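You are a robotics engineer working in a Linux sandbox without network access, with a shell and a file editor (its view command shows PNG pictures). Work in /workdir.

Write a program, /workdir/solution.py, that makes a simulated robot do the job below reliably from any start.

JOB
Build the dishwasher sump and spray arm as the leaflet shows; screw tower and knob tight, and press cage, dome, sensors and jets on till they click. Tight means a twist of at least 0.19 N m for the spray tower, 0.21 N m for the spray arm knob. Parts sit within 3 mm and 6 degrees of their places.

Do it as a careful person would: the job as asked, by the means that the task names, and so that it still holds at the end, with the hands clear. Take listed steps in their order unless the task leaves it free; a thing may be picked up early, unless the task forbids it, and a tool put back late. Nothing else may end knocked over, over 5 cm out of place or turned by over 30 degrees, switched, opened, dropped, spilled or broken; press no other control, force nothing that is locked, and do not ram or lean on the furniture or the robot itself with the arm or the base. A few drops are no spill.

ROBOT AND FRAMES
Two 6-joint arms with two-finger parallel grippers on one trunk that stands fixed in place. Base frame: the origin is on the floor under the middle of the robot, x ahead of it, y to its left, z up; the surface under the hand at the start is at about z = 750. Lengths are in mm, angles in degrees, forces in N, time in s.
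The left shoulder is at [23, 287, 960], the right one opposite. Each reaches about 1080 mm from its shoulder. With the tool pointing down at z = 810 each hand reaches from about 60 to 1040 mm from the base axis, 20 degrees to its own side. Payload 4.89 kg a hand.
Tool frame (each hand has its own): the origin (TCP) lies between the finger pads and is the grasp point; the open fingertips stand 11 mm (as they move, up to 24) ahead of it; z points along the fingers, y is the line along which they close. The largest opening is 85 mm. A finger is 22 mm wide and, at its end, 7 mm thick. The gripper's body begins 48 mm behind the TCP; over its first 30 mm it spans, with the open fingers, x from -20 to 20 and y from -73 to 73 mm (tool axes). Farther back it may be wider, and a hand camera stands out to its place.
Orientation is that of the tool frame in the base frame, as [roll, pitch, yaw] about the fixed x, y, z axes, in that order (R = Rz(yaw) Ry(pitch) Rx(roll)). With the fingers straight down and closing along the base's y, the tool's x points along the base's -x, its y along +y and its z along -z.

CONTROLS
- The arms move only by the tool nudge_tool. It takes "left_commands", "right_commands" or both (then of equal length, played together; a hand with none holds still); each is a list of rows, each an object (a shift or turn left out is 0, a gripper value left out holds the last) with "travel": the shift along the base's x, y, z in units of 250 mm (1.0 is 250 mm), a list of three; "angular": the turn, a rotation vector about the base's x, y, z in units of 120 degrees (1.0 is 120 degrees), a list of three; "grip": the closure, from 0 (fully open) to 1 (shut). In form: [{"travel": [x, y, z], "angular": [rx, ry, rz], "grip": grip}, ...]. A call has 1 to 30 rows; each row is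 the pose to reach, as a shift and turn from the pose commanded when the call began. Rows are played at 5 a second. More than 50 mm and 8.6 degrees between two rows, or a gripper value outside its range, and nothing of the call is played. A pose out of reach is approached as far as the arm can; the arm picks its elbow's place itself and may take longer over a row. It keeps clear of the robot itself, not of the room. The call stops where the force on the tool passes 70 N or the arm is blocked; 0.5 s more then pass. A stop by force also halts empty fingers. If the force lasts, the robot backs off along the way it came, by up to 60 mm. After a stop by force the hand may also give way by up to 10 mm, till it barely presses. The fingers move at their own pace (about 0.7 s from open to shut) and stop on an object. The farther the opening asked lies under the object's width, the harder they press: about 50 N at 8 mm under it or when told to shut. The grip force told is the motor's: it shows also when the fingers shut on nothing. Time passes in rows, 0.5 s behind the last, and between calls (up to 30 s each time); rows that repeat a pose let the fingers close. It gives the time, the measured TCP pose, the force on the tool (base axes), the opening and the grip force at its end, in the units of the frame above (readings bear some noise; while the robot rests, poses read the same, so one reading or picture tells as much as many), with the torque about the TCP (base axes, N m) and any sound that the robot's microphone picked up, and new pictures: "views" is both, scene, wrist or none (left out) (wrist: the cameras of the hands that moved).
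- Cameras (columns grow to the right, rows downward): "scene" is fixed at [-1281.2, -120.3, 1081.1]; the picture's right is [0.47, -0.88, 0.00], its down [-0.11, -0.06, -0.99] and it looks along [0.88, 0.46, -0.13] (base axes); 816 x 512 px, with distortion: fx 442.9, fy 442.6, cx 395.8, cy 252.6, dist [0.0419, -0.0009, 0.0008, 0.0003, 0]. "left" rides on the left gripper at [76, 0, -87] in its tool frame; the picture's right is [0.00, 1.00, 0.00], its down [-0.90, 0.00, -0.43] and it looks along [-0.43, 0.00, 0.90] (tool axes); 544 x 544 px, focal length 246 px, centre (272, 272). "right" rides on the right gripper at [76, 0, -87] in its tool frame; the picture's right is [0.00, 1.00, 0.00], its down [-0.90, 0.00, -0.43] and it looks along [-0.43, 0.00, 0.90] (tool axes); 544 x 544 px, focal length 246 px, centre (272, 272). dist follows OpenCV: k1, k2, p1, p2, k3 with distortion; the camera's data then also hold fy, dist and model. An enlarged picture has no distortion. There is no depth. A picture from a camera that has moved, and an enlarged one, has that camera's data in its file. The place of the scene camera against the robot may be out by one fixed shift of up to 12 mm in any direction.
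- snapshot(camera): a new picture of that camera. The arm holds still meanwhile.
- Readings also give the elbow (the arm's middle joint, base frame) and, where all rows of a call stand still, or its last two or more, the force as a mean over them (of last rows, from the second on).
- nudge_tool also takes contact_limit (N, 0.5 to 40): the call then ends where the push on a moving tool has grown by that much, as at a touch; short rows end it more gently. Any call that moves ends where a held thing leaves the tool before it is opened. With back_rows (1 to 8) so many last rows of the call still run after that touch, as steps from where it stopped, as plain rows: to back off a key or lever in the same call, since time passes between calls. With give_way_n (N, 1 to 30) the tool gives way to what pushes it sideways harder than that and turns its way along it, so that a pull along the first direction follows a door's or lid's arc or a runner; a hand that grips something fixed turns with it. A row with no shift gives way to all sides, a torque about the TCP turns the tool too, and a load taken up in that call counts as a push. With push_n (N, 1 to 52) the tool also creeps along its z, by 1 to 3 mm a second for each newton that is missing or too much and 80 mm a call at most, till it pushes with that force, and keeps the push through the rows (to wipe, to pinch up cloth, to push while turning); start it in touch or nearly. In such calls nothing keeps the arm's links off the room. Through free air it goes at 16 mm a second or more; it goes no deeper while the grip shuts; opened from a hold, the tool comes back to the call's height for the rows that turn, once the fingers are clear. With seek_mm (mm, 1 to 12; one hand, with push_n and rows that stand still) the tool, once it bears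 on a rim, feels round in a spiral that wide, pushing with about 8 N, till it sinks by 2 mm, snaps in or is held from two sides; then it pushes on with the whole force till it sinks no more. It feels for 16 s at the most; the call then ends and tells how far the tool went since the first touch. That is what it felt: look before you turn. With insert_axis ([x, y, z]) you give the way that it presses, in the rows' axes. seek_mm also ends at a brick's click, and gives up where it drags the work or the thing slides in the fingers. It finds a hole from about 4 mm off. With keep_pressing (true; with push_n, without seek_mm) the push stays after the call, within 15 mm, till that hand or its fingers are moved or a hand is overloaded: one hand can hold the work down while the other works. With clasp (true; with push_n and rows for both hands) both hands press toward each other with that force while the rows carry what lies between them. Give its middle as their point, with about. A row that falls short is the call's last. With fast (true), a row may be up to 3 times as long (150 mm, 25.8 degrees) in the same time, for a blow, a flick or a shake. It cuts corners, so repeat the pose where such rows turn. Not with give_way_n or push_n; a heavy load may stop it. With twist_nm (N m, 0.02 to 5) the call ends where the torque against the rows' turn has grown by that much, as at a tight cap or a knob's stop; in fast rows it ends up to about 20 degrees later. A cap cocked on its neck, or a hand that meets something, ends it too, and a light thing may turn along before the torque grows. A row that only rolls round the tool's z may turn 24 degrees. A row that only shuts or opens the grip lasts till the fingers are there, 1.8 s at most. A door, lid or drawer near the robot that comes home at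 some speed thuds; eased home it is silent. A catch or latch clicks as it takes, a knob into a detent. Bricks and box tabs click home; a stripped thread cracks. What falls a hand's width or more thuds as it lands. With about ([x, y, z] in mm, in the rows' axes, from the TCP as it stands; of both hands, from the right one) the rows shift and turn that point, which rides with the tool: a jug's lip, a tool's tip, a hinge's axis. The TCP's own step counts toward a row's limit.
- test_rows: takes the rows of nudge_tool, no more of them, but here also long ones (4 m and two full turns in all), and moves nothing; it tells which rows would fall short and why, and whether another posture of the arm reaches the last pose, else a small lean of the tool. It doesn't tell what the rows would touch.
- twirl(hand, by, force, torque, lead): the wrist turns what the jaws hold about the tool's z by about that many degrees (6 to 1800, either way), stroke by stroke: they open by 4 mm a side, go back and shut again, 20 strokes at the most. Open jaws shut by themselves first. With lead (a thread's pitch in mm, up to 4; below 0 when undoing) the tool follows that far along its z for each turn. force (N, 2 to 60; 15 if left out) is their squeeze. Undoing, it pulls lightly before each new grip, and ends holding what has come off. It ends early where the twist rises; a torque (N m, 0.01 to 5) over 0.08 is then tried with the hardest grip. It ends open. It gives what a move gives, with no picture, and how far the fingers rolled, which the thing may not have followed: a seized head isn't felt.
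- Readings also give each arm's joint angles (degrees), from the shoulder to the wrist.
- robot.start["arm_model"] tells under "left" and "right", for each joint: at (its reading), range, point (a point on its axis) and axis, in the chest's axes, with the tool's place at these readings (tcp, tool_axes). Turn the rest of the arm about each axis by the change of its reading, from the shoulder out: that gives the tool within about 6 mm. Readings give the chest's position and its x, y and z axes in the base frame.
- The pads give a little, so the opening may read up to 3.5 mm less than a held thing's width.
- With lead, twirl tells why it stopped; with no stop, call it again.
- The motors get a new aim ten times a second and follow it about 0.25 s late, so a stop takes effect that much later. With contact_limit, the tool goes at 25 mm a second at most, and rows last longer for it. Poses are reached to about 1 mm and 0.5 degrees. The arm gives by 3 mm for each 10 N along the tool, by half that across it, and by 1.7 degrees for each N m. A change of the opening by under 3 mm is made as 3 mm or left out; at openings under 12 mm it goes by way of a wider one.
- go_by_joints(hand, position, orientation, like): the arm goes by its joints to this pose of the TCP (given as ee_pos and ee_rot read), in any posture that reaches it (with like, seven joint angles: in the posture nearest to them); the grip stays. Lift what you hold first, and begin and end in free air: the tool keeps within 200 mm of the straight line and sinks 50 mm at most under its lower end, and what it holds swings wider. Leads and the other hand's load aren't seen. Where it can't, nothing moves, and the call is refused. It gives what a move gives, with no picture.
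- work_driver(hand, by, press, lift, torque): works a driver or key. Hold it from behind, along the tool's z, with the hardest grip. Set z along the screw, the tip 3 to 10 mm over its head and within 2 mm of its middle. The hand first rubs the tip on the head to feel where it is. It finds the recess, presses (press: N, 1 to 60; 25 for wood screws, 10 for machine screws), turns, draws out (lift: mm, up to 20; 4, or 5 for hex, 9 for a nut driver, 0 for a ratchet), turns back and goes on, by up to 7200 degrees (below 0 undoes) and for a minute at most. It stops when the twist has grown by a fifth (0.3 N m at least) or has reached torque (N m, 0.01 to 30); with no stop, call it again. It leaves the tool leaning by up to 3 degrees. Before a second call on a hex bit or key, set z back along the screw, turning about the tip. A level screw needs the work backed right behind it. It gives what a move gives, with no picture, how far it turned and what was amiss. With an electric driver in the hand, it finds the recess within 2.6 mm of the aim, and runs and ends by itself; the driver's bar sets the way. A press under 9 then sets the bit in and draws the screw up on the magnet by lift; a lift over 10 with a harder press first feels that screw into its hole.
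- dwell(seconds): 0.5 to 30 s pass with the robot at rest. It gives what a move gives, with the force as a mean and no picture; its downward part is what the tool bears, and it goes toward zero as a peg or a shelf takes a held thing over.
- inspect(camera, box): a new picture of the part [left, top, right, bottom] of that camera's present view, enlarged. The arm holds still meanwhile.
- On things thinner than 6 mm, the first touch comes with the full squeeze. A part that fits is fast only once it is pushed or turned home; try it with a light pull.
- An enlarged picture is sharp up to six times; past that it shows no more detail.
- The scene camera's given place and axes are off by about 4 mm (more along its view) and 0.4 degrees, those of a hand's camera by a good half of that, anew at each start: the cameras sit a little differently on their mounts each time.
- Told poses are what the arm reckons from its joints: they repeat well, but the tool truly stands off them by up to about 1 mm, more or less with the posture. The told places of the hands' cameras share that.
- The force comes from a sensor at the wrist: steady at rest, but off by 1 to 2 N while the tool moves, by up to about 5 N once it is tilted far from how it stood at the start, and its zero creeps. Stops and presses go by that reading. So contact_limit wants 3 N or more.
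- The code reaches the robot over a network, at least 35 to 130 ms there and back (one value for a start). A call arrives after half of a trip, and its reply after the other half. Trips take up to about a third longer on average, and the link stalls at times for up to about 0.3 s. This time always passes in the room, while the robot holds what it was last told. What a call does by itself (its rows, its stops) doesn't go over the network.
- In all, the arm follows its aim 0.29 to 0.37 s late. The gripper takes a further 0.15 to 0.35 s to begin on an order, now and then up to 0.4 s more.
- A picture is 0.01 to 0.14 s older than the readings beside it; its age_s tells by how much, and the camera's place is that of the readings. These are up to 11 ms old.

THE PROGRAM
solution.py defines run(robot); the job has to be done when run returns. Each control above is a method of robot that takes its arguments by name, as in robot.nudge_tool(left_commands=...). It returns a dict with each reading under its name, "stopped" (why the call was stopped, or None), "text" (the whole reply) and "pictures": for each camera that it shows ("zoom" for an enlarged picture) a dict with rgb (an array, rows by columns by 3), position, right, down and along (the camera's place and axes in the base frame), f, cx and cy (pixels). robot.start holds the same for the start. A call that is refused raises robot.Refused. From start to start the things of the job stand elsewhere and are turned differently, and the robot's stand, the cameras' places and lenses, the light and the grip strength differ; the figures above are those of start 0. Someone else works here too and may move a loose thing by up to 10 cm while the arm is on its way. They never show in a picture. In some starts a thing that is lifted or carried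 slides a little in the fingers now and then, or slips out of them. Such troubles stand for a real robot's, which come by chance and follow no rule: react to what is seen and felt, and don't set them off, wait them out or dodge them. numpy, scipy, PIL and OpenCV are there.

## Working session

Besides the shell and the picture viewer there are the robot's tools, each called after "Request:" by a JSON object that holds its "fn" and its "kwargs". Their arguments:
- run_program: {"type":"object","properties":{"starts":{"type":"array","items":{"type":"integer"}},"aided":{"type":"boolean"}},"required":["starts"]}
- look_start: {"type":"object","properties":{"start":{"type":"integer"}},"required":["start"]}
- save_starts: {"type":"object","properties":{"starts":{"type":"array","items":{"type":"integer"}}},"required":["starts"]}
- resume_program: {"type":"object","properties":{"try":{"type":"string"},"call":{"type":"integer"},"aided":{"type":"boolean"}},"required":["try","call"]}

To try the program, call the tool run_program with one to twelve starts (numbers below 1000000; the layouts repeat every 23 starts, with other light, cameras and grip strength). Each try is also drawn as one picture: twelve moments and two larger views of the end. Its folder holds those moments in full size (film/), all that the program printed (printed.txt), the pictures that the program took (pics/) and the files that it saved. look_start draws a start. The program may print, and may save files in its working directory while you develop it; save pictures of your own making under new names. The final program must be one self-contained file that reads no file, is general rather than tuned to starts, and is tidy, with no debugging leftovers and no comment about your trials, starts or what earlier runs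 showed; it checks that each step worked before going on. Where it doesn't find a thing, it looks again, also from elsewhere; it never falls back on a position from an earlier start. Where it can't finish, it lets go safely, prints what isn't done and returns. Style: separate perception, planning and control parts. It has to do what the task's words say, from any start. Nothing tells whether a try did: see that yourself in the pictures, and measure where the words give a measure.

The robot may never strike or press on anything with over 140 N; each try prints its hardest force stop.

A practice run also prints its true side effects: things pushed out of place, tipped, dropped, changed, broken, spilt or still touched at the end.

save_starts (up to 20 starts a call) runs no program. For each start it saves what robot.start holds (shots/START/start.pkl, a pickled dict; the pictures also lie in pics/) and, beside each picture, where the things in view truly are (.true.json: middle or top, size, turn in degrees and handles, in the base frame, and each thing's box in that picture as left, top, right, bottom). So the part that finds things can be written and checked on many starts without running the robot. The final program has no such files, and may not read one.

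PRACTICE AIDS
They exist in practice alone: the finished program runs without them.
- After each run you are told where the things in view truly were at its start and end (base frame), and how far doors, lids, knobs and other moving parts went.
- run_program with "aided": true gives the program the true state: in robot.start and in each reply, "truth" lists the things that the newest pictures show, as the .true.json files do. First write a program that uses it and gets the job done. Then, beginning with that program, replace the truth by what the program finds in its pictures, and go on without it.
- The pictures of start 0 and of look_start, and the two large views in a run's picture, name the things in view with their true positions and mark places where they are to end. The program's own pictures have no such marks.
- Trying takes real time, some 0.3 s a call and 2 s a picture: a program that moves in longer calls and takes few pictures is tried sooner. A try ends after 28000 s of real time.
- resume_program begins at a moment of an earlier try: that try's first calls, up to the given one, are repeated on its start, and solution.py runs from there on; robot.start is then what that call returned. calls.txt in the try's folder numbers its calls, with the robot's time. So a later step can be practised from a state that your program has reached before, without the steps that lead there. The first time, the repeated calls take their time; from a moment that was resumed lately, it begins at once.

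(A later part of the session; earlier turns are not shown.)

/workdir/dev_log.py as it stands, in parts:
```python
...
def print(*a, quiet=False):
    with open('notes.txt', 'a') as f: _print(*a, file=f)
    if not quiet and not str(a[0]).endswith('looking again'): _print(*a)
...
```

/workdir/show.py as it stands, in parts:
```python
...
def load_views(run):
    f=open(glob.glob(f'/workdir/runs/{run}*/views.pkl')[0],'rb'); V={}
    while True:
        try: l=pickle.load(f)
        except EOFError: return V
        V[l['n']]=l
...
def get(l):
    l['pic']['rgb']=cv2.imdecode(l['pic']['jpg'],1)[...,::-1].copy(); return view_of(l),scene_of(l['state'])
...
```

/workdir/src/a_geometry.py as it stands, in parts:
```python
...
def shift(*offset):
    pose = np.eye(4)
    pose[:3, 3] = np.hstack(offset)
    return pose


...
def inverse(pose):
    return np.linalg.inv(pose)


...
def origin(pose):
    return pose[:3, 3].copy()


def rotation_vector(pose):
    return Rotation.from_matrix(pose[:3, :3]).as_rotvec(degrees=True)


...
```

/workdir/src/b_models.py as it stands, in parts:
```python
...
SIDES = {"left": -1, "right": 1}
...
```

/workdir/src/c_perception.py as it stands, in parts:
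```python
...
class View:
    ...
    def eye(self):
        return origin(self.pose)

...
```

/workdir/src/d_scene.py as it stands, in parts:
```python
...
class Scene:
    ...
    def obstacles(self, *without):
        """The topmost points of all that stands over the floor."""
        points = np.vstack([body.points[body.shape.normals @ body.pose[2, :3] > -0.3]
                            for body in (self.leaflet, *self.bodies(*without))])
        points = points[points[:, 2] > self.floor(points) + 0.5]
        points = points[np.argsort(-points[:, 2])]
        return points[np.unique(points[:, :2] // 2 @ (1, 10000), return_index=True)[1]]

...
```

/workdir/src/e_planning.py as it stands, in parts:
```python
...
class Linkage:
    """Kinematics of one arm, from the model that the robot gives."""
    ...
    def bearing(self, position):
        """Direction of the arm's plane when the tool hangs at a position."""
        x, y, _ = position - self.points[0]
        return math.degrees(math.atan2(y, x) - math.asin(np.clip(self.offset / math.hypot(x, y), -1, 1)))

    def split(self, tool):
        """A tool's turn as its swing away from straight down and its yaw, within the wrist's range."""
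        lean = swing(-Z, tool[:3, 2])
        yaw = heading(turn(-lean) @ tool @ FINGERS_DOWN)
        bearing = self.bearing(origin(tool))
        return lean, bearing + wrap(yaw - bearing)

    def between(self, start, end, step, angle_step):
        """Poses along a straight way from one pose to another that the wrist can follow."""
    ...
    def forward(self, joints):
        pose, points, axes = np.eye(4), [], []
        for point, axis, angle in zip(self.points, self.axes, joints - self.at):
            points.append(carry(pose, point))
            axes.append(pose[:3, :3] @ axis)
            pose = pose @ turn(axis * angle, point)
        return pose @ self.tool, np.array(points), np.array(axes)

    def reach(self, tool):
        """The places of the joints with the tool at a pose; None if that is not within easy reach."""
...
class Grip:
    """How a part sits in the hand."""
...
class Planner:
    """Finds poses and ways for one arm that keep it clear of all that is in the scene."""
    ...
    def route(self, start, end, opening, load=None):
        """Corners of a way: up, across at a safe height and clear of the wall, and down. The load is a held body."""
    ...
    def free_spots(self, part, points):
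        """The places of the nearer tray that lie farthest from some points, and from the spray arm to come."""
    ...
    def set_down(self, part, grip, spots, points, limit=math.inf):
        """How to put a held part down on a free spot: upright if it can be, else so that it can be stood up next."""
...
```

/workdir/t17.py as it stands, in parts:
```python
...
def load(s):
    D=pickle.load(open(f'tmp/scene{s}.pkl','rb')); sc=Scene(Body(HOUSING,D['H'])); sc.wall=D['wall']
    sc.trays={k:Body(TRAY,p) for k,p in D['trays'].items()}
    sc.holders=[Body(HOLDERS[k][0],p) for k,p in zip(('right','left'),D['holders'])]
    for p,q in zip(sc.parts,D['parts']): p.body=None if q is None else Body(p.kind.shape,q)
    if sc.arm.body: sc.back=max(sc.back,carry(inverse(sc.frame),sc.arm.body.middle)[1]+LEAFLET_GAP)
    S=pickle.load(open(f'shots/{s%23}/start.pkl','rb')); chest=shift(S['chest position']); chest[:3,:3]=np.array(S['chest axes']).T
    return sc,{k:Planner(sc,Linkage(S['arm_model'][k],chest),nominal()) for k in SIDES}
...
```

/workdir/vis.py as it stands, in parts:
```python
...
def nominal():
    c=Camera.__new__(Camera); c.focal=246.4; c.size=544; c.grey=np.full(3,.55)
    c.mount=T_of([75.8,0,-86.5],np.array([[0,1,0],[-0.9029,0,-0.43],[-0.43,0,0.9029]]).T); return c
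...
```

View /workdir/runs/036_start115/film.png

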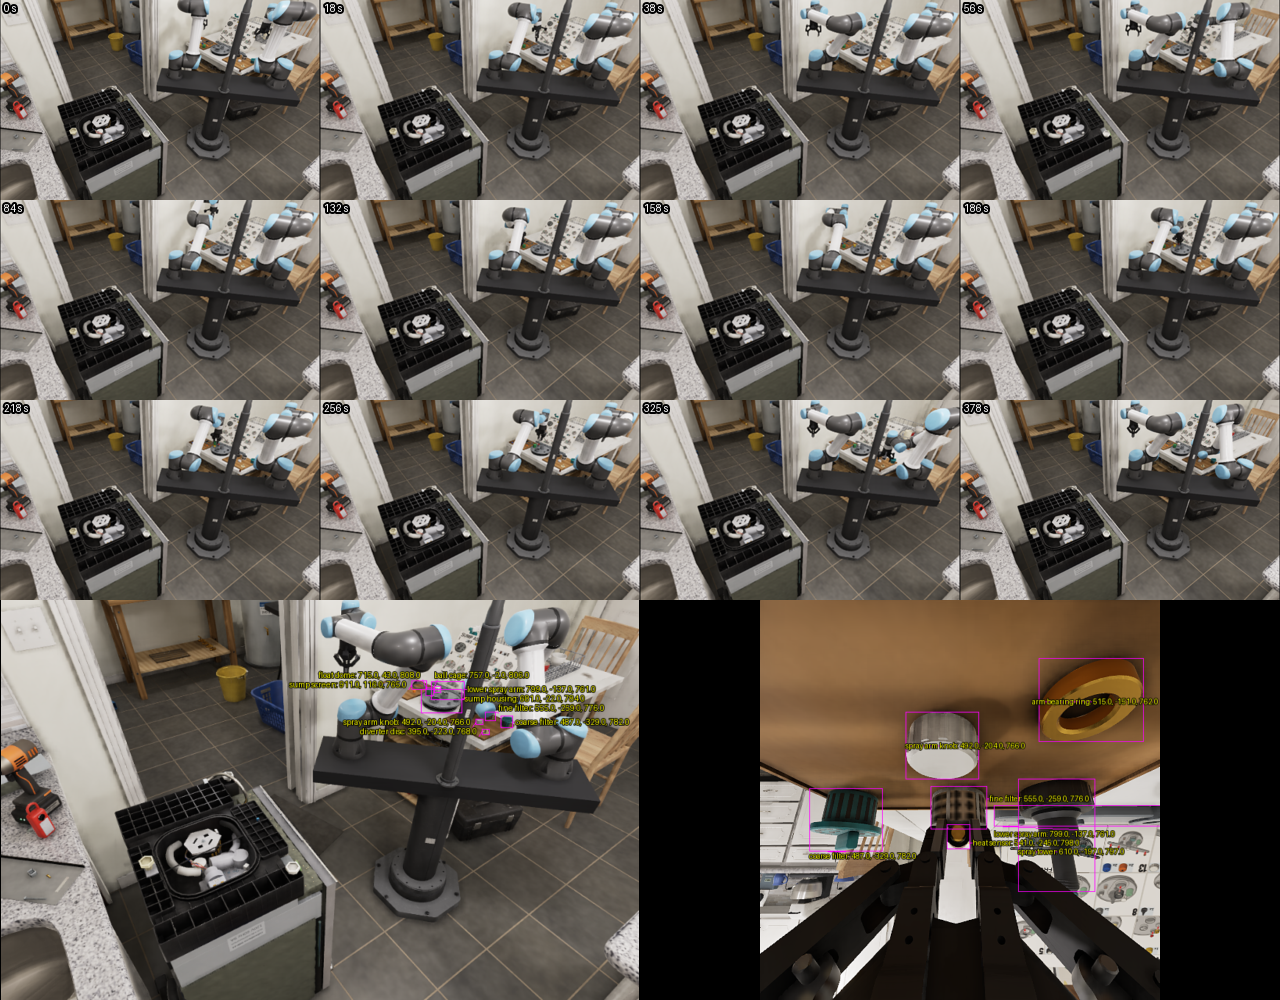

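```bash
cd /workdir; cat dev_log.py; cat t32.py; cat show.py | head -50; cat src/d_scene.py
```

```text
import pickle, time, os
np.set_printoptions(precision=1, suppress=True, linewidth=250)
DEV = dict(job=None, calls=0, pending=None, n=0, t=0)
def _fmt(x):
    if isinstance(x, (float, np.floating)): return f'{x:.2f}'
    if isinstance(x, (tuple, list)): return '(' + ' '.join(map(_fmt, x)) + ')'
    return str(x)
_print = print
def print(*a, quiet=False):
    with open('notes.txt', 'a') as f: _print(*a, file=f)
    if not quiet and not str(a[0]).endswith('looking again'): _print(*a)
def note(*things): print(f'  [{DEV["calls"]} p{DEV["n"]}]', *map(_fmt, things), quiet=True)
def _state(job):
    sc = job.scene
    return dict(H=sc.housing.pose, frame=sc.frame, wall=sc.wall, back=sc.back, trays={k: b.pose for k, b in sc.trays.items()},
        holders=[(k, b.pose) for k, b in zip(sc.trays, sc.holders)], busy=set(job.busy),
        parts=[(p.state, p.body and p.body.pose, p.mount, p.turned) for p in sc.parts],
        cams={k: (h.camera.mount, h.camera.grey, h.aim) for k, h in job.hands.items()},
        held={k: (w.part and sc.parts.index(w.part), w.grip and vars(w.grip), w.seen) for k, w in job.workers.items()})
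def _restore(job, S):
    job.use_scene(Scene(Body(HOUSING, S['frame']))); sc = job.scene; sc.housing.pose = S['H']; sc.wall = S['wall']; job.busy = S['busy']
    sc.trays = {k: Body(TRAY, p) for k, p in S['trays'].items()}; sc.holders = [Body(HOLDERS[k][0], p) for k, p in S['holders']]
    for p, (st, pose, mount, turned) in zip(sc.parts, S['parts']):
        p.state, p.body, p.mount, p.turned = st, None if pose is None else Body(p.kind.shape, pose), mount, turned
    sc.back = S.get('back') or carry(inverse(sc.frame), sc.arm.body.middle)[1] + LEAFLET_GAP
    for k, (m, g, aim) in S['cams'].items(): h = job.hands[k]; h.camera.mount, h.camera.grey, h.aim = m, g, aim
def _flush():
    if DEV['pending'] is None: return
    v, side = DEV['pending']; DEV['pending'] = None; job = DEV['job']
    if not job.scene: return
    with open('views.pkl', 'ab') as f:
        pickle.dump(dict(n=DEV['n'], call=DEV['calls'], side=side, tool=v.tool, opening=v.opening, mount=v.camera.mount, grey=v.camera.grey, state=_state(job), truth=DEV.get('truth'),
            pic=dict(jpg=cv2.imencode('.jpg', v.rgb[..., ::-1], [1, 95])[1], f=v.focal, cx=v.centre[0] + .5, cy=v.centre[1] + .5)), f)
class _Robot:
    def __init__(s, r):
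        s.r = r; s.start = r.start; s.Refused = r.Refused
        global RESUME
        if RESUME:
            now = r.dwell(seconds=0.5)
            RESUME = min(RESUME, key=lambda c: sum(np.linalg.norm(origin(v[2]) - now[k + '_ee_pos']) for k, v in pickle.load(open(f'/workdir/runs/{c[0]}/state{c[1]}.pkl', 'rb'))['cams'].items()))
            first = pickle.load(open(f'/workdir/runs/{RESUME[0]}/start.pkl', 'rb')); DEV['calls'] = RESUME[1] + 1; note('resumed', RESUME)
            s.start = {**first, **{k: v for k, v in now.items() if k.startswith(('left_', 'right_'))}}
        pickle.dump(s.start, open('start.pkl', 'wb'))
    def __getattr__(s, name):
        def call(**k):
            _flush(); DEV['calls'] += 1; rep = getattr(s.r, name)(**k)
            if 'truth' in rep:
                DEV['truth'] = rep['truth']; T = {t['name']: t for t in rep['truth']}; h = T.get('sump housing'); DEV['h'] = h = h or DEV.get('h')
                ys = {n[-5:]: round(wrap(T[n]['yaw'] - h['yaw'])) for n in ('spray tower', 'spray arm knob', 'lower spray arm') if h and n in T and T[n]['centre'][2] > 830}
                if any(DEV.setdefault('ys', {}).get(k) != v for k, v in ys.items()): DEV['ys'].update(ys); note('TRUE', ys, h['yaw'])
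            if name != 'inspect':
                DEV['t'] = rep.get('t', 0)
                for l in rep['text'].split('\n'):
                    if not l.startswith(('t:', 'left_', 'right_', 'chest', 'head pan')) and 'joints allow' not in l and 'as much as was asked' not in l and 'amount asked' not in l and l.strip(): note('>>', l[:230])
            return rep
        return call
_look = Hand.look
def look(self, *a):
    v = _look(self, *a); DEV['n'] += 1; DEV['pending'] = (v, self.side); return v
Hand.look = look
_init = Job.__init__
def init(self, robot): DEV['job'] = self; _init(self, robot)
Job.__init__ = init
_persist = Job.persist
def persist(self, what, step, *a):
    if RESUME and (what == 'looking over the bench' or (a and isinstance(a[0], Part) and (a[0].state == 'done' or a[0].state == 'seated' and a[0].kind.fit == 'jet')) or (what.startswith('making room') and self.scene.arm.state != 'loose') or (a and isinstance(a[0], list) and a[0][0].state == 'done')): return
    print(f'== {what} call {DEV["calls"]} t {DEV["t"]} cpu {time.process_time():.0f}', quiet=True)
    pickle.dump(_state(self), open(f'state{DEV["calls"]}.pkl', 'wb'))
    return _persist(self, what, step, *a)
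Job.persist = persist
_set_up = Job.set_up
def set_up(self):
    if not RESUME: return _set_up(self)
    _restore(self, pickle.load(open(f'/workdir/runs/{RESUME[0]}/state{RESUME[1]}.pkl', 'rb')))
Job.set_up = set_up
_run = run
def run(robot):
    try: _run(_Robot(robot))
    finally: _flush(); print('calls', DEV['calls'], 't', DEV['t'], 'cpu', round(time.process_time()))
from show import *
from e_planning import *
import e_planning,time
e_planning.note=lambda *a: print(a)
run,n=sys.argv[1],int(sys.argv[2])
V=load_views(run); v,sc=get(V[n])
S=pickle.load(open(glob.glob(f'runs/{run}*/start.pkl')[0],'rb')); chest=shift(S['chest position']); chest[:3,:3]=np.array(S['chest axes']).T
P={k:Planner(sc,Linkage(S['arm_model'][k],chest),nominal()) for k in SIDES}
p=sc.parts[4]; pl=P[sc.side_of(p.body.middle)]
print('fwd',sc.forward,'part',carry(inverse(sc.frame),p.body.middle),p.body.pose[:3,2], HEAT_SENSOR.tipping)
pts=sc.obstacles(p.body); spots=pl.free_spots(p,pts)
print([ (carry(inverse(sc.frame),s).round(), np.hypot(*(pts-s)[:,:2].T).min().round()) for s in spots])
seen=set()
for cost,to_come,tool,ends,grip in pl.grips(p,False):
    if abs(grip.opening-grip.width-5)>0.1: continue
    lean,yaw=pl.linkage.split(tool); L=round(lean@-ring(1,yaw+90)[0]); key=(round(yaw),L)
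    if key in seen: continue
    seen.add(key)
    boxes = swept_boxes(grip.width, grip.opening, 2.5)
    r1,r2=pl.rise(tool, boxes, pts), pl.rise(tool, boxes, carry(tool @ grip.pose, p.kind.solid))
    t2,g2=grip.raised(tool,max(r1,r2))
    w=weakness(t2,grip.width,ends)
    print(key,grip.width.__round__(),'cost %.1f to_come %.1f rise %.1f %.1f weak %.1f'%(cost,to_come,r1,r2,w),pl.is_free(t2,grip.opening),np.round(resting_leans(HEAT_SENSOR,g2.pose)).tolist(), pl.set_down(p,g2,spots,pts)[0] if w<50 else None)
"""show.py RUN n1 n2 ... : overlays of logged views -> tmp/o.png"""
from vis import *
from d_scene import *
import sys,glob
def load_views(run):
    f=open(glob.glob(f'/workdir/runs/{run}*/views.pkl')[0],'rb'); V={}
    while True:
        try: l=pickle.load(f)
        except EOFError: return V
        V[l['n']]=l
def scene_of(S):
    sc=Scene(Body(HOUSING,S['frame'])); sc.housing.pose=S['H']; sc.wall=S['wall']
    sc.trays={k:Body(TRAY,p) for k,p in S['trays'].items()}; sc.holders=[Body(HOLDERS[k][0],p) for k,p in S['holders']]
    for p,(st,pose,mount,turned) in zip(sc.parts,S['parts']): p.state,p.body,p.mount=st,None if pose is None else Body(p.kind.shape,pose),mount
    return sc
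def get(l):
    l['pic']['rgb']=cv2.imdecode(l['pic']['jpg'],1)[...,::-1].copy(); return view_of(l),scene_of(l['state'])
if __name__=='__main__':
    V=load_views(sys.argv[1]); ims=[]; args=[a for a in sys.argv[2:] if a[0]!='-']; ns=[]
    for a in args: ns+=list(range(int(a.split(':')[0]),int(a.split(':')[-1])+1))
    ns=[n for n in ns if n in V]
    for n in ns:
        v,sc=get(V[n]); ims.append(bgr(v) if '-r' in sys.argv else overlay(v,[b for b in sc.bodies() if v.depth(b.middle)>20],1,flip=True))
    sheet(ims,'tmp/o.png',min(len(ims),3 if len(ims)<=6 else 4),500 if len(ims)<=6 else 380,ns)
from c_perception import *  # DEV
def note(*things): pass  # DEV
@dataclass(eq=False)
class Part:
    """One part to be fitted."""
    kind: Kind
    place: tuple
    state: str = "loose"        # then "held", "seated" and "done"
    body: Body = None           # None while it is not known where the part is
    mount: np.ndarray = None    # its pose on the housing, or on the spray arm, once it is seated
    last_seen: np.ndarray = None
    turned: float = 0           # how far it has been screwed on

    @property
    def upright(self):
        return tilt(self.body.pose) < 12 or self.kind.shape is BALL

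    def lose(self):
        if self.body:
            self.last_seen = self.body.middle
        self.state, self.body, self.mount, self.turned = "loose", None, None, 0


class Scene:
    """All that is known of the bench and of the things on it."""
    UPRIGHT, FALLEN = (0,), (90, 110, 180)

    def __init__(self, housing):
        self.housing, self.frame = housing, housing.pose.copy()
        self.table, self.forward = self.frame[2, 3], heading(self.frame) + 90
        self.wall = self.frame @ shift(-BENCH_WIDTH, 0, 0)
        self.back = BENCH_BACK
        self.trays, self.holders, self.doubts = {}, [], []
        self.parts = [Part(kind, (side * kind.place[0], *kind.place[1:])) for kind in KINDS.values()
                      for side in ((1, -1) if kind.fit == "jet" else (1,))]
        self.arm, self.knob = (part for part in self.parts if part.kind.shape in (SPRAY_ARM, KNOB))
        self.jets = [part for part in self.parts if part.kind.fit == "jet"]

    @property
    def leaflet(self):
        return Body(LEAFLET, self.frame @ shift(Y * self.back) @ turn(-X * LEAFLET_LEAN))

    def bodies(self, *without):
        known = [self.housing, *self.trays.values(), *self.holders, *(part.body for part in self.parts if part.body)]
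        return [body for body in known if body not in without]

    def floor(self, points):
        """Height of the table, tray or deck under some points."""
        heights = np.full(points.shape[:-1], self.table)
        for tray in self.trays.values():
            heights[(abs(carry(inverse(tray.pose), points)[..., :2]) < TRAY_SIZE / 2).all(axis=-1)] += TRAY_FLOOR
        on_deck = np.linalg.norm((points - origin(self.housing.pose))[..., :2], axis=-1) < HOUSING.radius
        return np.where(on_deck, self.table + DECK_HEIGHT, heights)

    def obstacles(self, *without):
        """The topmost points of all that stands over the floor."""
        points = np.vstack([body.points[body.shape.normals @ body.pose[2, :3] > -0.3]
                            for body in (self.leaflet, *self.bodies(*without))])
        points = points[points[:, 2] > self.floor(points) + 0.5]
        points = points[np.argsort(-points[:, 2])]
        return points[np.unique(points[:, :2] // 2 @ (1, 10000), return_index=True)[1]]

    def places(self, centre, reach, step):
        """Points of the floor round a centre that lie on the bench."""
        points = centre + grid(reach, step)
        points[:, 2] = self.floor(points)
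        x, y, _ = carry(inverse(self.frame), points).T
        return points[(carry(inverse(self.wall), points)[:, 0] > 0) & (x < BENCH_WIDTH) & (y > BENCH_FRONT)
                      & (carry(inverse(self.leaflet.pose), points)[:, 1] < 30)]

    def side_of(self, point):
        return "left" if carry(inverse(self.frame), point)[0] < -40 else "right"

    def base(self, part):
        return self.arm.body if part in self.jets else self.housing

    def home(self, part):
        return self.base(part).pose @ shift(part.place) @ turn(Z * part.kind.lead)

    def overhang(self, part):
        """Points of the spray arm as it will stand over the bench when it is a part's turn."""
        pose = self.home(self.arm) @ turn(-Z * self.arm.kind.lead * (part in self.jets))
        return carry(pose, thinned(600, SPRAY_ARM.points)[0])

    def add_tray(self, side, view):
        """Finds a tray with its holder ring, and beside the left one the wall."""
        tray = find_tray(view, carry(self.frame, X * SIDES[side] * TRAY_OFFSET), heading(self.frame))
        if tray:
            shape, place = HOLDERS[side]
            holder = Body(shape, tray.pose @ shift(*place, TRAY_FLOOR))
            align(holder, [view], (3, 3, 0, 0, 0, 0), (4, 3, 2, 1.5))
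            self.trays[side] = tray
            self.holders.append(holder)
            edge = find_table_edge(view, self.frame) if side == "left" else None
            if edge is not None:
                self.wall = edge @ shift(-WALL_GAP, 0, 0)
        return bool(tray)

    def discover(self, sights, parts, tilts):
        """Seeks those of some parts that are missing, in views that are each given with a centre and a reach."""
        missing = [part for part in parts if not part.body]
        found = []
        for kind, (view, centre, reach) in itertools.product(dict.fromkeys(part.kind for part in missing), sights):
            places = self.places(centre, reach, 4.3 if kind.shape.wide else 2.5)
            if len(places) and (tilts == self.UPRIGHT or not kind.shape.wide):
                found += [(*find, kind, view) for find in spot(kind, view, places, tilts, self.bodies(), 5)]
        least = 0.42 if tilts == self.UPRIGHT else 0.16
        sites = []
        for score, body, kind, view in sorted(found, key=lambda find: -find[0]):
            if score > least and self.is_new(body, view):
                site = next((site for site in sites if overlap(body, site["first"], view)), None)
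                if site is None:
                    sites.append(site := {"first": body})
                site.setdefault(kind, (score - least, body))
        merits = np.array([[site.get(part.kind, (0,))[0] for site in sites] for part in missing], ndmin=2)
        for row, column in zip(*linear_sum_assignment(merits, maximize=True)):
            if merits[row, column] > 0:
                missing[row].body = sites[column][missing[row].kind][1]
                note("found", missing[row].kind.name, merits[row, column] + least, missing[row].body.middle, tilt(missing[row].body.pose))  # DEV
        if self.arm in missing and self.arm.body:
            self.back = max(self.back, carry(inverse(self.frame), self.arm.body.middle)[1] + LEAFLET_GAP)

    def is_ruled_out(self, body):
        return sum(shape is body.shape and np.linalg.norm(body.middle - place) < 8 for shape, place in self.doubts) > 1

    def doubt(self, part):
        """Notes that a close look did not show a part; the second time, it is sought elsewhere."""
        self.doubts.append((part.kind.shape, part.body.middle))
        if self.is_ruled_out(part.body):
            part.lose()

    def is_new(self, body, view):
        return not self.is_ruled_out(body) and not any(overlap(body, part.body, view) for part in self.parts if part.body)

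    def update(self, view, centre, reach, wanted):
        """Checks the loose parts in a view, and seeks a wanted one and all that are no longer where they were."""
        loose = [part for part in self.parts if part.state == "loose"]
        sought = [wanted]
        for part in loose:
            if not part.body or np.linalg.norm((part.body.middle - centre)[:2]) > reach:
                continue
            others = self.bodies(part.body)
            if view.shows(thinned(100, part.body.points)[0], others).mean() > 0.6 \
                    and follow(part.kind, part.body, view, others) < (0.12 if tilt(part.body.pose) > 1 else 0.3):
                note("gone", part.kind.name)  # DEV
                part.lose()
                sought.append(part)
        self.discover([(view, centre, reach)], loose, self.UPRIGHT)
        self.discover([(view, centre, reach)], dict.fromkeys(sought), self.FALLEN)

    def examine(self, part, views):
        """Finds out from two close views how a part stands or lies; tells whether they show it."""
        kind, others = part.kind, self.bodies(part.body)
        guesses = [Body(kind.shape, part.body.pose)]
        for tilts in (self.UPRIGHT, self.FALLEN)[:2 - kind.shape.wide]:
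            guesses += [body for _, body in spot(kind, views[0], self.places(part.body.middle, 16, 2), tilts, others)]
        fits = []
        for body in guesses:
            score = pin_down(kind, body, views, others)
            foot = origin(level(body.pose))
            if tilt(body.pose) < 6 and abs(foot[2] - self.floor(foot)) < 3:
                self.stand(body)
                align(body, views, (2, 2, 0, 0, 0, 3 * bool(kind.period)), (1.5, 1, 0.7, 0.5), others)
                score += 0.08
            fits.append((score, body))
        score, body = max(fits, key=lambda fit: fit[0])
        note("examined", score, body.middle, tilt(body.pose), [fit[0] for fit in fits])  # DEV
        if score > 0.27:
            part.body = body
        return score > 0.27

    def stand(self, body):
        """Sets a body upright on the floor under it."""
        foot = origin(level(body.pose))
        body.pose = shift(Z * (self.floor(foot) - foot[2])) @ level(body.pose)

    def restack(self):
        for part in self.parts:
            if part.mount is not None:
                part.body.pose = self.base(part).pose @ part.mount

    def follow_housing(self, view, anywhere=False):
        """Fits the housing, with what sits on it, to a view; tells whether it shows there."""
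        before = self.housing.pose
        found = find_housing(view, self.table)[1] if anywhere else None
        if found:
            self.housing.pose = shift(found.pose[:2, 3], self.table) @ turn(Z * heading(found.pose))
            self.restack()
        riders = [part.body for part in self.parts if part.mount is not None and part not in (self.arm, *self.jets)]
        align(self.housing, [view], (2, 2, 0, 0, 0, 1.5), (3, 2, 1.5, 1, 0.7, 0.5), self.bodies(), riders=riders)
        self.restack()
        scores = [match(body, view, self.bodies()) for body in (self.housing, *riders)]
        score = sum(scores) / max(1, np.count_nonzero(scores))
        note("housing", score, origin(self.housing.pose) - origin(before), heading(self.housing.pose))  # DEV
        if score < 0.3:
            self.housing.pose = before
            self.restack()
        return score >= 0.3

    def follow_arm(self, view, anywhere=False):
        """Fits the spray arm, which spins and rocks on its tower, to a view; tells whether it shows there."""
        body = self.arm.body
        before = body.pose
        riders = [jet.body for jet in self.jets if jet.mount is not None]
        others = self.bodies(body, *riders)
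        if anywhere:
            body.pose = shift(origin(self.home(self.arm))) @ turn(Z * heading(before))
            orient(body, [view], 180, others)
        self.arm.mount = inverse(self.housing.pose) @ level(body.pose)
        self.restack()
        align(body, [view], (0.5, 0.5, 0.2, 0, 1.5, 1.5), (4, 3, 2, 1.5, 1, 0.7, 0.5), others,
              axes=body.pose[:3, :3], riders=riders)
        score = match(body, view, self.bodies())
        note("arm", score, rotation_vector(inverse(self.housing.pose) @ body.pose), carry(inverse(self.home(self.arm)), origin(body.pose)))  # DEV
        self.arm.mount = inverse(self.housing.pose) @ (body.pose if score >= 0.3 else before)
        self.restack()
        return score >= 0.3

    def seen_on_seat(self, part, view):
        """The pose in which a view shows a seated part; None if it does not show there."""
        body, others = Body(part.kind.shape, part.body.pose), self.bodies(part.body)
        if part.kind.period and not body.shape.wide:
            orient(body, [view], part.kind.period, others)
        score = follow(part.kind, body, view, others, 1.5)
        note("seated", score, origin(inverse(part.body.pose) @ body.pose), heading(inverse(part.body.pose) @ body.pose))  # DEV
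        return body.pose if score > 0.2 else None
```

```bash
cd /workdir; export OMP_NUM_THREADS=1 OPENBLAS_NUM_THREADS=1; cat > t37.py <<'E'
from show import *
from e_planning import *
import e_planning,time
np.set_printoptions(precision=1,suppress=True,linewidth=200)
run,n=sys.argv[1],int(sys.argv[2])
V=load_views(run); v,sc=get(V[n])
S=pickle.load(open(glob.glob(f'runs/{run}*/start.pkl')[0],'rb')); chest=shift(S['chest position']); chest[:3,:3]=np.array(S['chest axes']).T
P={k:Planner(sc,Linkage(S['arm_model'][k],chest),nominal()) for k in SIDES}
side=V[n]['side']; pl=P[side]; L=pl.linkage
idx,g,_=V[n]['state']['held'][side]; grip=Grip(**g); p=sc.parts[idx]
print(L.at,L.range.tolist(),L.points,L.axes,origin(L.tool))
def joints_of(L,tool,joints=None):
    if joints is None:
        joints = L.at.copy()
        swivel = L.bearing(origin(tool)) - L.bearing(origin(L.tool))
        joints[0] += swivel * L.axes[0][2]
        joints[5] += (L.split(tool)[1] - L.split(L.tool)[1] - swivel) * L.axes[5][2]
    joints=joints.copy()
    for _ in range(60):
        pose, points, axes = L.forward(joints)
        miss = np.hstack([origin(tool) - origin(pose), 4 * rotation_vector(tool @ inverse(pose))])
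        if np.linalg.norm(miss) < 1: return joints,points
        slopes = np.hstack([np.radians(np.cross(axes, origin(pose) - points)), 4 * axes]).T
        step = np.linalg.solve(slopes.T @ slopes + 0.05 * np.eye(6), slopes.T @ miss)
        joints += step / max(1, np.abs(step).max() / 15)
    return joints,None
start=shift(Z*35)@v.tool; p.body.pose=start@grip.pose
pts=sc.obstacles(p.body)
c,tool,rise=pl.set_down(p,grip,pl.free_spots(p,pts),pts)
print(c,origin(tool),L.split(tool),rise)
goal=shift(Z*(rise+15))@tool
way=[start]+pl.route(start,goal,18,p.body)
j=None
for a,b in zip(way,way[1:]):
    for q in L.between(a,b,30,8):
        j,ps=joints_of(L,q,j); print(origin(q),q[:3,2],j,None if ps is None else ps[3:].ravel().round(),L.reach(q) is not None)
    print()
E
python3 t37.py 036_start115 46; python3 t37.py 036_start122 47
```

```text
[ -6.5  -2.8 113.4 110.6  90.   -6.5] [[-170.0, 170.0], [-95.0, 112.0], [2.0, 164.0], [-66.0, 273.0], [-170.0, 170.0], [-175.0, 175.0]] [[  60.  -420.1  960. ]
 [  75.6 -283.   960. ]
 [  40.4 -410.8 1384.5]
 [ 404.9 -452.4 1246.5]
 [ 419.3 -326.2 1246.5]
 [ 518.7 -337.5 1146.5]] [[ 0.   0.   1. ]
 [ 0.1  1.   0. ]
 [ 0.1  1.   0. ]
 [-0.1 -1.   0. ]
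 [-1.   0.1 -0. ]
 [ 0.  -0.  -1. ]] [ 518.7 -337.5 1004.5]
27.804860552301705 [ 537.7 -200.6  781.1] (array([-43.5, -11.4,   0. ]), -75.28087186635106) 4.506075690377202
[ 319.6 -198.9  840.2] [-0.5  0.5 -0.7] [ -5.3   6.8 135.5 104.7  62.9  30.8] [ 350. -440. 1072.  361. -313. 1072.  390. -270.  940.] True
[ 319.6 -198.9  866.5] [-0.5  0.5 -0.7] [ -5.3   3.  133.9  99.3  62.9  30.8] [ 350. -440. 1098.  361. -313. 1098.  390. -270.  967.] True
[ 319.6 -198.9  892.9] [-0.5  0.5 -0.7] [ -5.3  -0.4 132.   94.   62.9  30.8] [ 350. -440. 1125.  361. -313. 1125.  390. -270.  993.] True

[ 334.1 -199.   892.9] [-0.5  0.4 -0.8] [ -2.7  -0.5 130.6  97.9  65.7  37.6] [ 356. -427. 1133.  362. -300. 1133.  400. -261. 1002.] True
[ 348.7 -199.1  892.9] [-0.4  0.4 -0.8] [ -0.1  -0.3 129.1 101.5  68.9  44.2] [ 363. -413. 1139.  363. -286. 1139.  409. -250. 1011.] True
[ 363.2 -199.2  892.9] [-0.4  0.3 -0.9] [  2.6   0.3 127.6 104.8  72.5  50.4] [ 371. -399. 1144.  365. -272. 1144.  418. -239. 1018.] True
[ 377.8 -199.4  892.9] [-0.3  0.2 -0.9] [  5.3   1.1 126.  107.7  76.6  56.4] [ 379. -383. 1148.  367. -257. 1148.  427. -228. 1023.] True
[ 392.3 -199.5  892.9] [-0.3  0.1 -0.9] [  8.    2.3 124.4 110.3  80.9  62.1] [ 387. -367. 1150.  369. -241. 1150.  435. -216. 1027.] True
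[ 406.8 -199.6  892.9] [-0.3  0.  -1. ] [ 10.7   3.7 122.8 112.5  85.6  67.5] [ 395. -350. 1151.  372. -225. 1151.  442. -204. 1030.] True
[ 421.4 -199.7  892.9] [-0.2 -0.1 -1. ] [ 13.2   5.3 121.1 114.4  90.5  72.6] [ 404. -332. 1150.  375. -209. 1150.  450. -192. 1032.] True
[ 435.9 -199.8  892.9] [-0.2 -0.1 -1. ] [ 15.7   7.2 119.4 115.9  95.6  77.5] [ 412. -314. 1148.  378. -192. 1148.  457. -179. 1032.] True
[ 450.5 -199.9  892.9] [-0.1 -0.2 -1. ] [ 18.    9.2 117.7 117.1 100.8  82.3] [ 420. -296. 1144.  381. -175. 1144.  465. -167. 1030.] True
[ 465.  -200.   892.9] [-0.1 -0.3 -0.9] [ 20.2  11.4 116.  118.  106.1  86.8] [ 428. -277. 1139.  385. -158. 1139.  472. -155. 1027.] True
[ 479.6 -200.2  892.9] [-0.  -0.4 -0.9] [ 22.2  13.7 114.3 118.7 111.5  91.3] [ 436. -259. 1131.  389. -141. 1131.  480. -144. 1023.] True
[ 494.1 -200.3  892.9] [ 0.  -0.5 -0.9] [ 24.   16.2 112.6 119.1 117.   95.6] [ 444. -241. 1122.  393. -125. 1122.  487. -133. 1018.] True
[ 508.6 -200.4  892.9] [ 0.1 -0.6 -0.8] [ 25.6  18.8 110.9 119.2 122.5 100. ] [ 452. -224. 1112.  397. -110. 1112.  495. -122. 1011.] True
[ 523.2 -200.5  892.9] [ 0.1 -0.6 -0.8] [ 27.   21.5 109.2 119.1 127.9 104.3] [ 460. -208. 1100.  403.  -95. 1100.  504. -112. 1003.] True
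[ 537.7 -200.6  892.9] [ 0.2 -0.7 -0.7] [ 28.2  24.2 107.5 118.6 133.4 108.7] [ 468. -193. 1087.  408.  -81. 1087.  512. -104.  993.] True

[ 537.7 -200.6  869.8] [ 0.2 -0.7 -0.7] [ 28.2  26.4 108.5 121.7 133.4 108.8] [ 468. -193. 1064.  408.  -81. 1064.  512. -104.  970.] True
[ 537.7 -200.6  846.7] [ 0.2 -0.7 -0.7] [ 28.2  28.8 109.3 124.9 133.4 108.8] [ 468. -193. 1041.  408.  -81. 1041.  512. -104.  947.] True
[ 537.7 -200.6  823.6] [ 0.2 -0.7 -0.7] [ 28.2  31.3 109.8 128.  133.4 108.8] [ 468. -193. 1018.  408.  -81. 1018.  512. -104.  924.] True
[ 537.7 -200.6  800.6] [ 0.2 -0.7 -0.7] [ 28.2  34.  110.2 131.  133.4 108.8] [ 468. -193.  995.  408.  -81.  995.  512. -104.  901.] True

[  0.5  23.6  81.4 105.   90.    0.5] [[-170.0, 170.0], [-95.0, 112.0], [2.0, 164.0], [-66.0, 273.0], [-170.0, 170.0], [-175.0, 175.0]] [[  60.  -420.1  959.9]
 [  58.9 -282.1  959.9]
 [ 230.4 -411.7 1349.2]
 [ 608.9 -408.7 1247.2]
 [ 607.9 -281.7 1247.2]
 [ 707.8 -280.8 1147.1]] [[ 0.  0.  1.]
 [-0.  1.  0.]
 [-0.  1.  0.]
 [ 0. -1.  0.]
 [-1. -0.  0.]
 [-0.  0. -1.]] [ 707.7 -280.6 1005.1]
20.27922849700875 [ 572.  -174.1  789.5] (array([ 0.3,  0.3, -0. ]), -42.846348958044665) 0
[ 631.  -220.4  851.7] [ 0. -0. -1.] [  6.5  25.9 103.5 129.7  90.1 103.9] [ 545. -358. 1093.  530. -232. 1093.  630. -220.  994.] True
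[ 631.  -220.4  879.7] [ 0. -0. -1.] [  6.5  23.5 102.2 126.   90.1 103.9] [ 544. -358. 1121.  529. -232. 1121.  629. -220. 1022.] True

[ 622.6 -213.8  879.7] [ 0.  0. -1.] [  7.2  22.9 103.  126.1  90.   96.9] [ 538. -352. 1121.  522. -226. 1121.  622. -214. 1022.] True
[ 614.2 -207.2  879.7] [ 0.  0. -1.] [  8.   22.3 103.9 126.3  90.   89.8] [ 532. -347. 1121.  515. -221. 1121.  614. -207. 1022.] True
[ 605.7 -200.5  879.7] [ 0.  0. -1.] [  8.7  21.7 104.8 126.5  89.9  82.7] [ 526. -342. 1122.  507. -216. 1122.  606. -201. 1022.] True
[ 597.3 -193.9  879.7] [-0.  0. -1.] [  9.5  21.1 105.6 126.7  89.8  75.7] [ 520. -336. 1122.  499. -211. 1122.  597. -194. 1022.] True
[ 588.9 -187.3  879.7] [-0.  0. -1.] [ 10.3  20.5 106.5 126.9  89.8  68.7] [ 514. -331. 1122.  491. -206. 1122.  589. -188. 1022.] True
[ 580.5 -180.7  879.7] [-0.  0. -1.] [ 11.1  20.  107.3 127.1  89.7  61.7] [ 508. -326. 1122.  483. -201. 1122.  581. -181. 1022.] True
[ 572.  -174.1  879.7] [-0.  0. -1.] [ 11.9  19.4 108.  127.2  89.6  54.7] [ 502. -320. 1122.  475. -196. 1122.  573. -175. 1022.] True

[ 572.  -174.1  854.6] [-0.  0. -1.] [ 11.9  21.6 109.5 130.8  89.6  54.7] [ 501. -320. 1097.  475. -196. 1097.  572. -175.  997.] True
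[ 572.  -174.1  829.5] [-0.  0. -1.] [ 11.9  24.1 110.6 134.4  89.6  54.7] [ 501. -320. 1072.  475. -196. 1072.  572. -175.  972.] True
[ 572.  -174.1  804.5] [-0.  0. -1.] [ 11.9  26.7 111.5 138.   89.6  54.7] [ 501. -320. 1047.  475. -196. 1047.  572. -175.  947.] True
```

```bash
cd /workdir; for s in 118 132; do echo "=== $s";  awk '/== looking over/{f=1} f' runs/036_start$s/notes.txt | cut -c1-160 | head -75; done
```

```text
=== 118
== looking over the bench call 24 t 51.8 cpu 3
  [26 p9] found spray arm 0.53 [ 721.6 -140.6  761.1] 0.00
  [32 p11] found float 0.91 [725.6 199.2 768.6] 0.00
  [32 p11] found ball 0.92 [815.2 304.8 767.8] 0.00
  [32 p11] found dome 0.86 [682.3 155.8 776.1] 0.00
  [32 p11] found cage 0.91 [758.1 260.  771.1] 0.00
  [32 p11] found turbidity sensor 0.68 [351.3 -97.9 766.1] 0.00
  [32 p11] found screen 0.73 [840.3 116.  765.6] 0.00
  [32 p11] found diverter disc 0.67 [ 315.7 -192.3  769.1] 0.00
  [32 p11] found tower 0.55 [ 539.3 -195.8  798.1] 0.00
  [32 p11] found fine filter 0.42 [694.4   5.9 802.6] 0.00
  [32 p11] found coarse filter 0.73 [ 423.4 -312.7  783.1] 0.00
  [32 p11] found bearing ring 0.86 [ 377.  -177.3  762.6] 0.00
  [32 p11] found knob 0.84 [ 399.2 -223.3  766.6] 0.00
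  [32 p11] found orange jet 0.66 [719.4 106.6 766.1] 0.00
  [32 p11] found orange jet 0.63 [701.3 248.5 758.1] 0.00
  [32 p11] found blue jet 0.81 [765.  156.  766.1] 0.00
  [32 p11] found blue jet 0.79 [828.2 263.6 766.1] 0.00
  [32 p11] found heat sensor 0.22 [ 473.3 -354.1  761.7] 105.25
== float call 32 t 78.0 cpu 59
  [34 p12] grip float 0.00 (38 -44.37 0.00 [ 0.  -0.  25.4])
  [38 p13] home in 0.82 [-0.   0.3  0. ] 0.00
  [45 p14] home in 0.74 [-0.2  0.2  0. ] 0.00
  [46 p14] gripped 26.10 26 [-0.6 -0.3  0.5]
  [47 p15] in hand 0.75 0.14 [-0.2  0.1  0.3] [ 0.1 -0.1  0. ]
  [50 p16] housing 0.70 [ 0.3 -0.   0. ] -134.38
  [52 p17] in hand 0.73 0.05 [-0.3  0.2  0.4] [ 0.  0. -0.]
  [52 p17] housing 0.66 [-0.3  0.1  0. ] -134.64
  [54 p17] inserted 1.00 0 [-0.4 -0.5  0.9]
  [57 p18] housing 0.79 [0.2 0.1 0. ] -134.81
  [57 p18] seated 0.86 [ 0.2 -0.2  0. ] -0.00
== ball call 57 t 140.8 cpu 60
  [59 p19] grip ball inf None
  [59 p19] grip ball 6.37 (31 45.63 15.00 [ 7.  -0.  29.3])
  [64 p20] home in 0.91 [-0.4 -0.2  0. ] 0.00
  [71 p21] home in 0.85 [-0.1 -0.3  0. ] 0.00
  [72 p21] gripped 18.70 19 [-0.4 -0.   0.1]
  [73 p22] in hand 0.87 0.14 [-0.7  0.1  1.1] [ 0.  0. -0.]
  [77 p23] in hand 0.77 0.04 [-0.9  0.1  1.5] [ 0.  0. -0.]
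  [82 p24] grip ball inf None
  [82 p24] grip ball 0.00 (31 -44.37 0.00 [-0.  -0.  28.1])
  [84 p25] home in 0.92 [-0.2  0.5  0. ] -0.00
  [91 p26] home in 0.83 [-0.1 -0.   0. ] -0.00
  [92 p26] gripped 18.70 19 [-0.2 -0.1  0. ]
  [93 p27] in hand 0.67 0.19 [-0.4  0.1  0.8] [ 0.  0. -0.]
  [96 p28] in hand 0.67 1.51 [-4.5  0.1  2. ] [  0. -18.   0.]
  [98 p29] in hand 0.76 0.03 [-0.3  0.1  0.3] [0. 0. 0.]
  [103 p30] gone blue jet
  [103 p30] found blue jet 0.82 [769.  218.8 766.1] 0.00
  [103 p30] grip ball inf None
  [103 p30] grip ball 0.00 (31 -44.37 0.00 [ 0.  -0.  28.1])
  [105 p31] home in 0.92 [-0.7  0.4  0. ] 0.00
  [112 p32] home in 0.80 [0.  0.2 0. ] 0.00
  [113 p32] gripped 18.70 19 [-0.2 -0.1  0.5]
  [114 p33] in hand 0.68 0.16 [-0.5  0.1  0.8] [ 0.  0. -0.]
  [117 p34] in hand 0.75 0.05 [-0.9  0.2  1.3] [ 0.  0. -0.]
  [122 p35] grip ball inf None
  [122 p35] grip ball 0.00 (31 -44.37 0.00 [ 0.  -0.  28.1])
  [124 p36] home in 0.93 [-0.1  0.4  0. ] -0.00
  [131 p37] home in 0.80 [-0.1  0.1  0. ] -0.00
  [132 p37] gripped 18.70 19 [-0.4 -0.3  0.6]
  [133 p38] in hand 0.70 0.13 [-0.5  0.1  0.7] [ 0.  0. -0.]
  [136 p39] in hand 0.66 0.07 [-1.   0.1  1.4] [ 0.  0. -0.]
ball: it does not come to stand upright; looking again
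  [142 p40] grip ball inf None
  [142 p40] grip ball 0.00 (31 -44.37 0.00 [ 0.   0.  28.1])
  [144 p41] home in 0.93 [-0.2  0.6  0. ] 0.00
  [151 p42] home in 0.83 [ 0.  -0.1  0. ] 0.00
  [152 p42] gripped 18.70 19 [-0.1 -0.3  0.5]
  [153 p43] in hand 0.74 0.17 [-0.4  0.1  0.8] [ 0.  0. -0.]
  [156 p44] in hand 0.72 0.06 [-0.8  0.1  1.3] [ 0.  0. -0.]
  [161 p45] grip ball inf None
  [161 p45] grip ball 0.00 (31 -44.37 0.00 [ 0.   0.  28.1])
  [163 p46] home in 0.92 [-0.4  0.7  0. ] 0.00
  [166 p47] home in 0.83 [-0.1 -0.   0. ] 0.00
=== 132
== looking over the bench call 24 t 52.9 cpu 3
  [26 p9] found spray arm 0.58 [ 798.5 -138.1  761. ] 0.00
  [32 p11] found float 0.90 [795.8 198.7 768.5] 0.00
  [32 p11] found ball 0.92 [877.6 281.  767.8] 0.00
  [32 p11] found dome 0.85 [752.5 155.  776. ] 0.00
  [32 p11] found cage 0.92 [838.2 241.  771. ] 0.00
  [32 p11] found turbidity sensor 0.70 [ 472.4 -111.3  774. ] 0.00
  [32 p11] found screen 0.75 [910.6 115.8 765.5] 0.00
  [32 p11] found diverter disc 0.67 [ 390.5 -206.5  769. ] 0.00
  [32 p11] found tower 0.53 [ 609.9 -196.9  798. ] 0.00
  [32 p11] found fine filter 0.52 [ 552.3 -254.7  775.5] 0.00
  [32 p11] found coarse filter 0.75 [ 493.2 -313.4  783. ] 0.00
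  [32 p11] found bearing ring 0.81 [ 456.1 -179.   762.5] 0.00
  [32 p11] found knob 0.82 [ 439.  -248.7  766.5] 0.00
  [32 p11] found orange jet 0.79 [874.4 212.4 766. ] 0.00
  [32 p11] found orange jet 0.77 [843.4 177.1 766. ] 0.00
  [32 p11] found blue jet 0.80 [927.5 241.6 766. ] 0.00
  [32 p11] found blue jet 0.75 [998.7 183.  766. ] 0.00
  [32 p11] found heat sensor 0.31 [ 329.3 -184.2  759.5] 91.18
== float call 32 t 78.2 cpu 56
  [34 p12] grip float 0.00 (38 -42.56 0.00 [ 0.   0.  25.4])
  [38 p13] home in 0.82 [-0.2  0.1  0. ] -0.00
  [42 p14] home in 0.76 [ 0.2 -0.   0. ] -0.00
  [43 p14] gripped 26.00 26 [0.  0.1 0.3]
  [44 p15] in hand 0.74 0.09 [-0.1 -0.   0. ] [0.1 0.2 0. ]
  [47 p16] housing 0.73 [0.2 0.1 0. ] -132.20
  [49 p17] in hand 0.74 0.03 [-0.1  0.   0.1] [0.1 0.2 0. ]
  [49 p17] housing 0.63 [-0.4 -0.1  0. ] -132.25
  [55 p17] inserted 19.80 0 [-0.3  0.3  0.2]
  [57 p17] pushed 1.10 [-1.3  1.   4.9]
  [60 p18] housing 0.79 [ 0.4 -0.2  0. ] -132.20
  [60 p18] seated 0.87 [ 0.2 -0.5  0. ] 0.00
== ball call 60 t 146.4 cpu 58
  [62 p19] grip ball inf None
  [62 p19] grip ball inf None
ball: there was no room for the fingers; looking again
  [65 p20] grip ball inf None
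  [65 p20] grip ball inf None
ball: there was no room for the fingers; looking again
  [68 p21] grip ball inf None
  [68 p21] grip ball inf None
ball: there was no room for the fingers; looking again
  [71 p22] grip ball inf None
  [71 p22] grip ball inf None
ball: there was no room for the fingers; looking again
  [74 p23] grip ball inf None
  [74 p23] grip ball inf None
ball: there was no room for the fingers; looking again
  [77 p24] grip ball inf None
  [77 p24] grip ball inf None
ball: there was no room for the fingers; looking again
  [80 p25] grip ball inf None
  [80 p25] grip ball inf None
ball: there was no room for the fingers; looking again
  [83 p26] grip ball inf None
  [83 p26] grip ball inf None
ball: there was no room for the fingers; looking again
  [86 p27] grip ball inf None
  [86 p27] grip ball inf None
ball: there was no room for the fingers; looking again
  [89 p28] grip ball inf None
  [89 p28] grip ball inf None
ball: there was no room for the fingers; looking again
Stopped: ball went wrong 10 times.
Not done: ball, dome, cage, heat sensor, turbidity sensor, screen, diverter disc, tower, fine filter, coarse filter, bearing ring, spray arm, knob, orange jet, 
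calls 93 t 233.6 cpu 103
```

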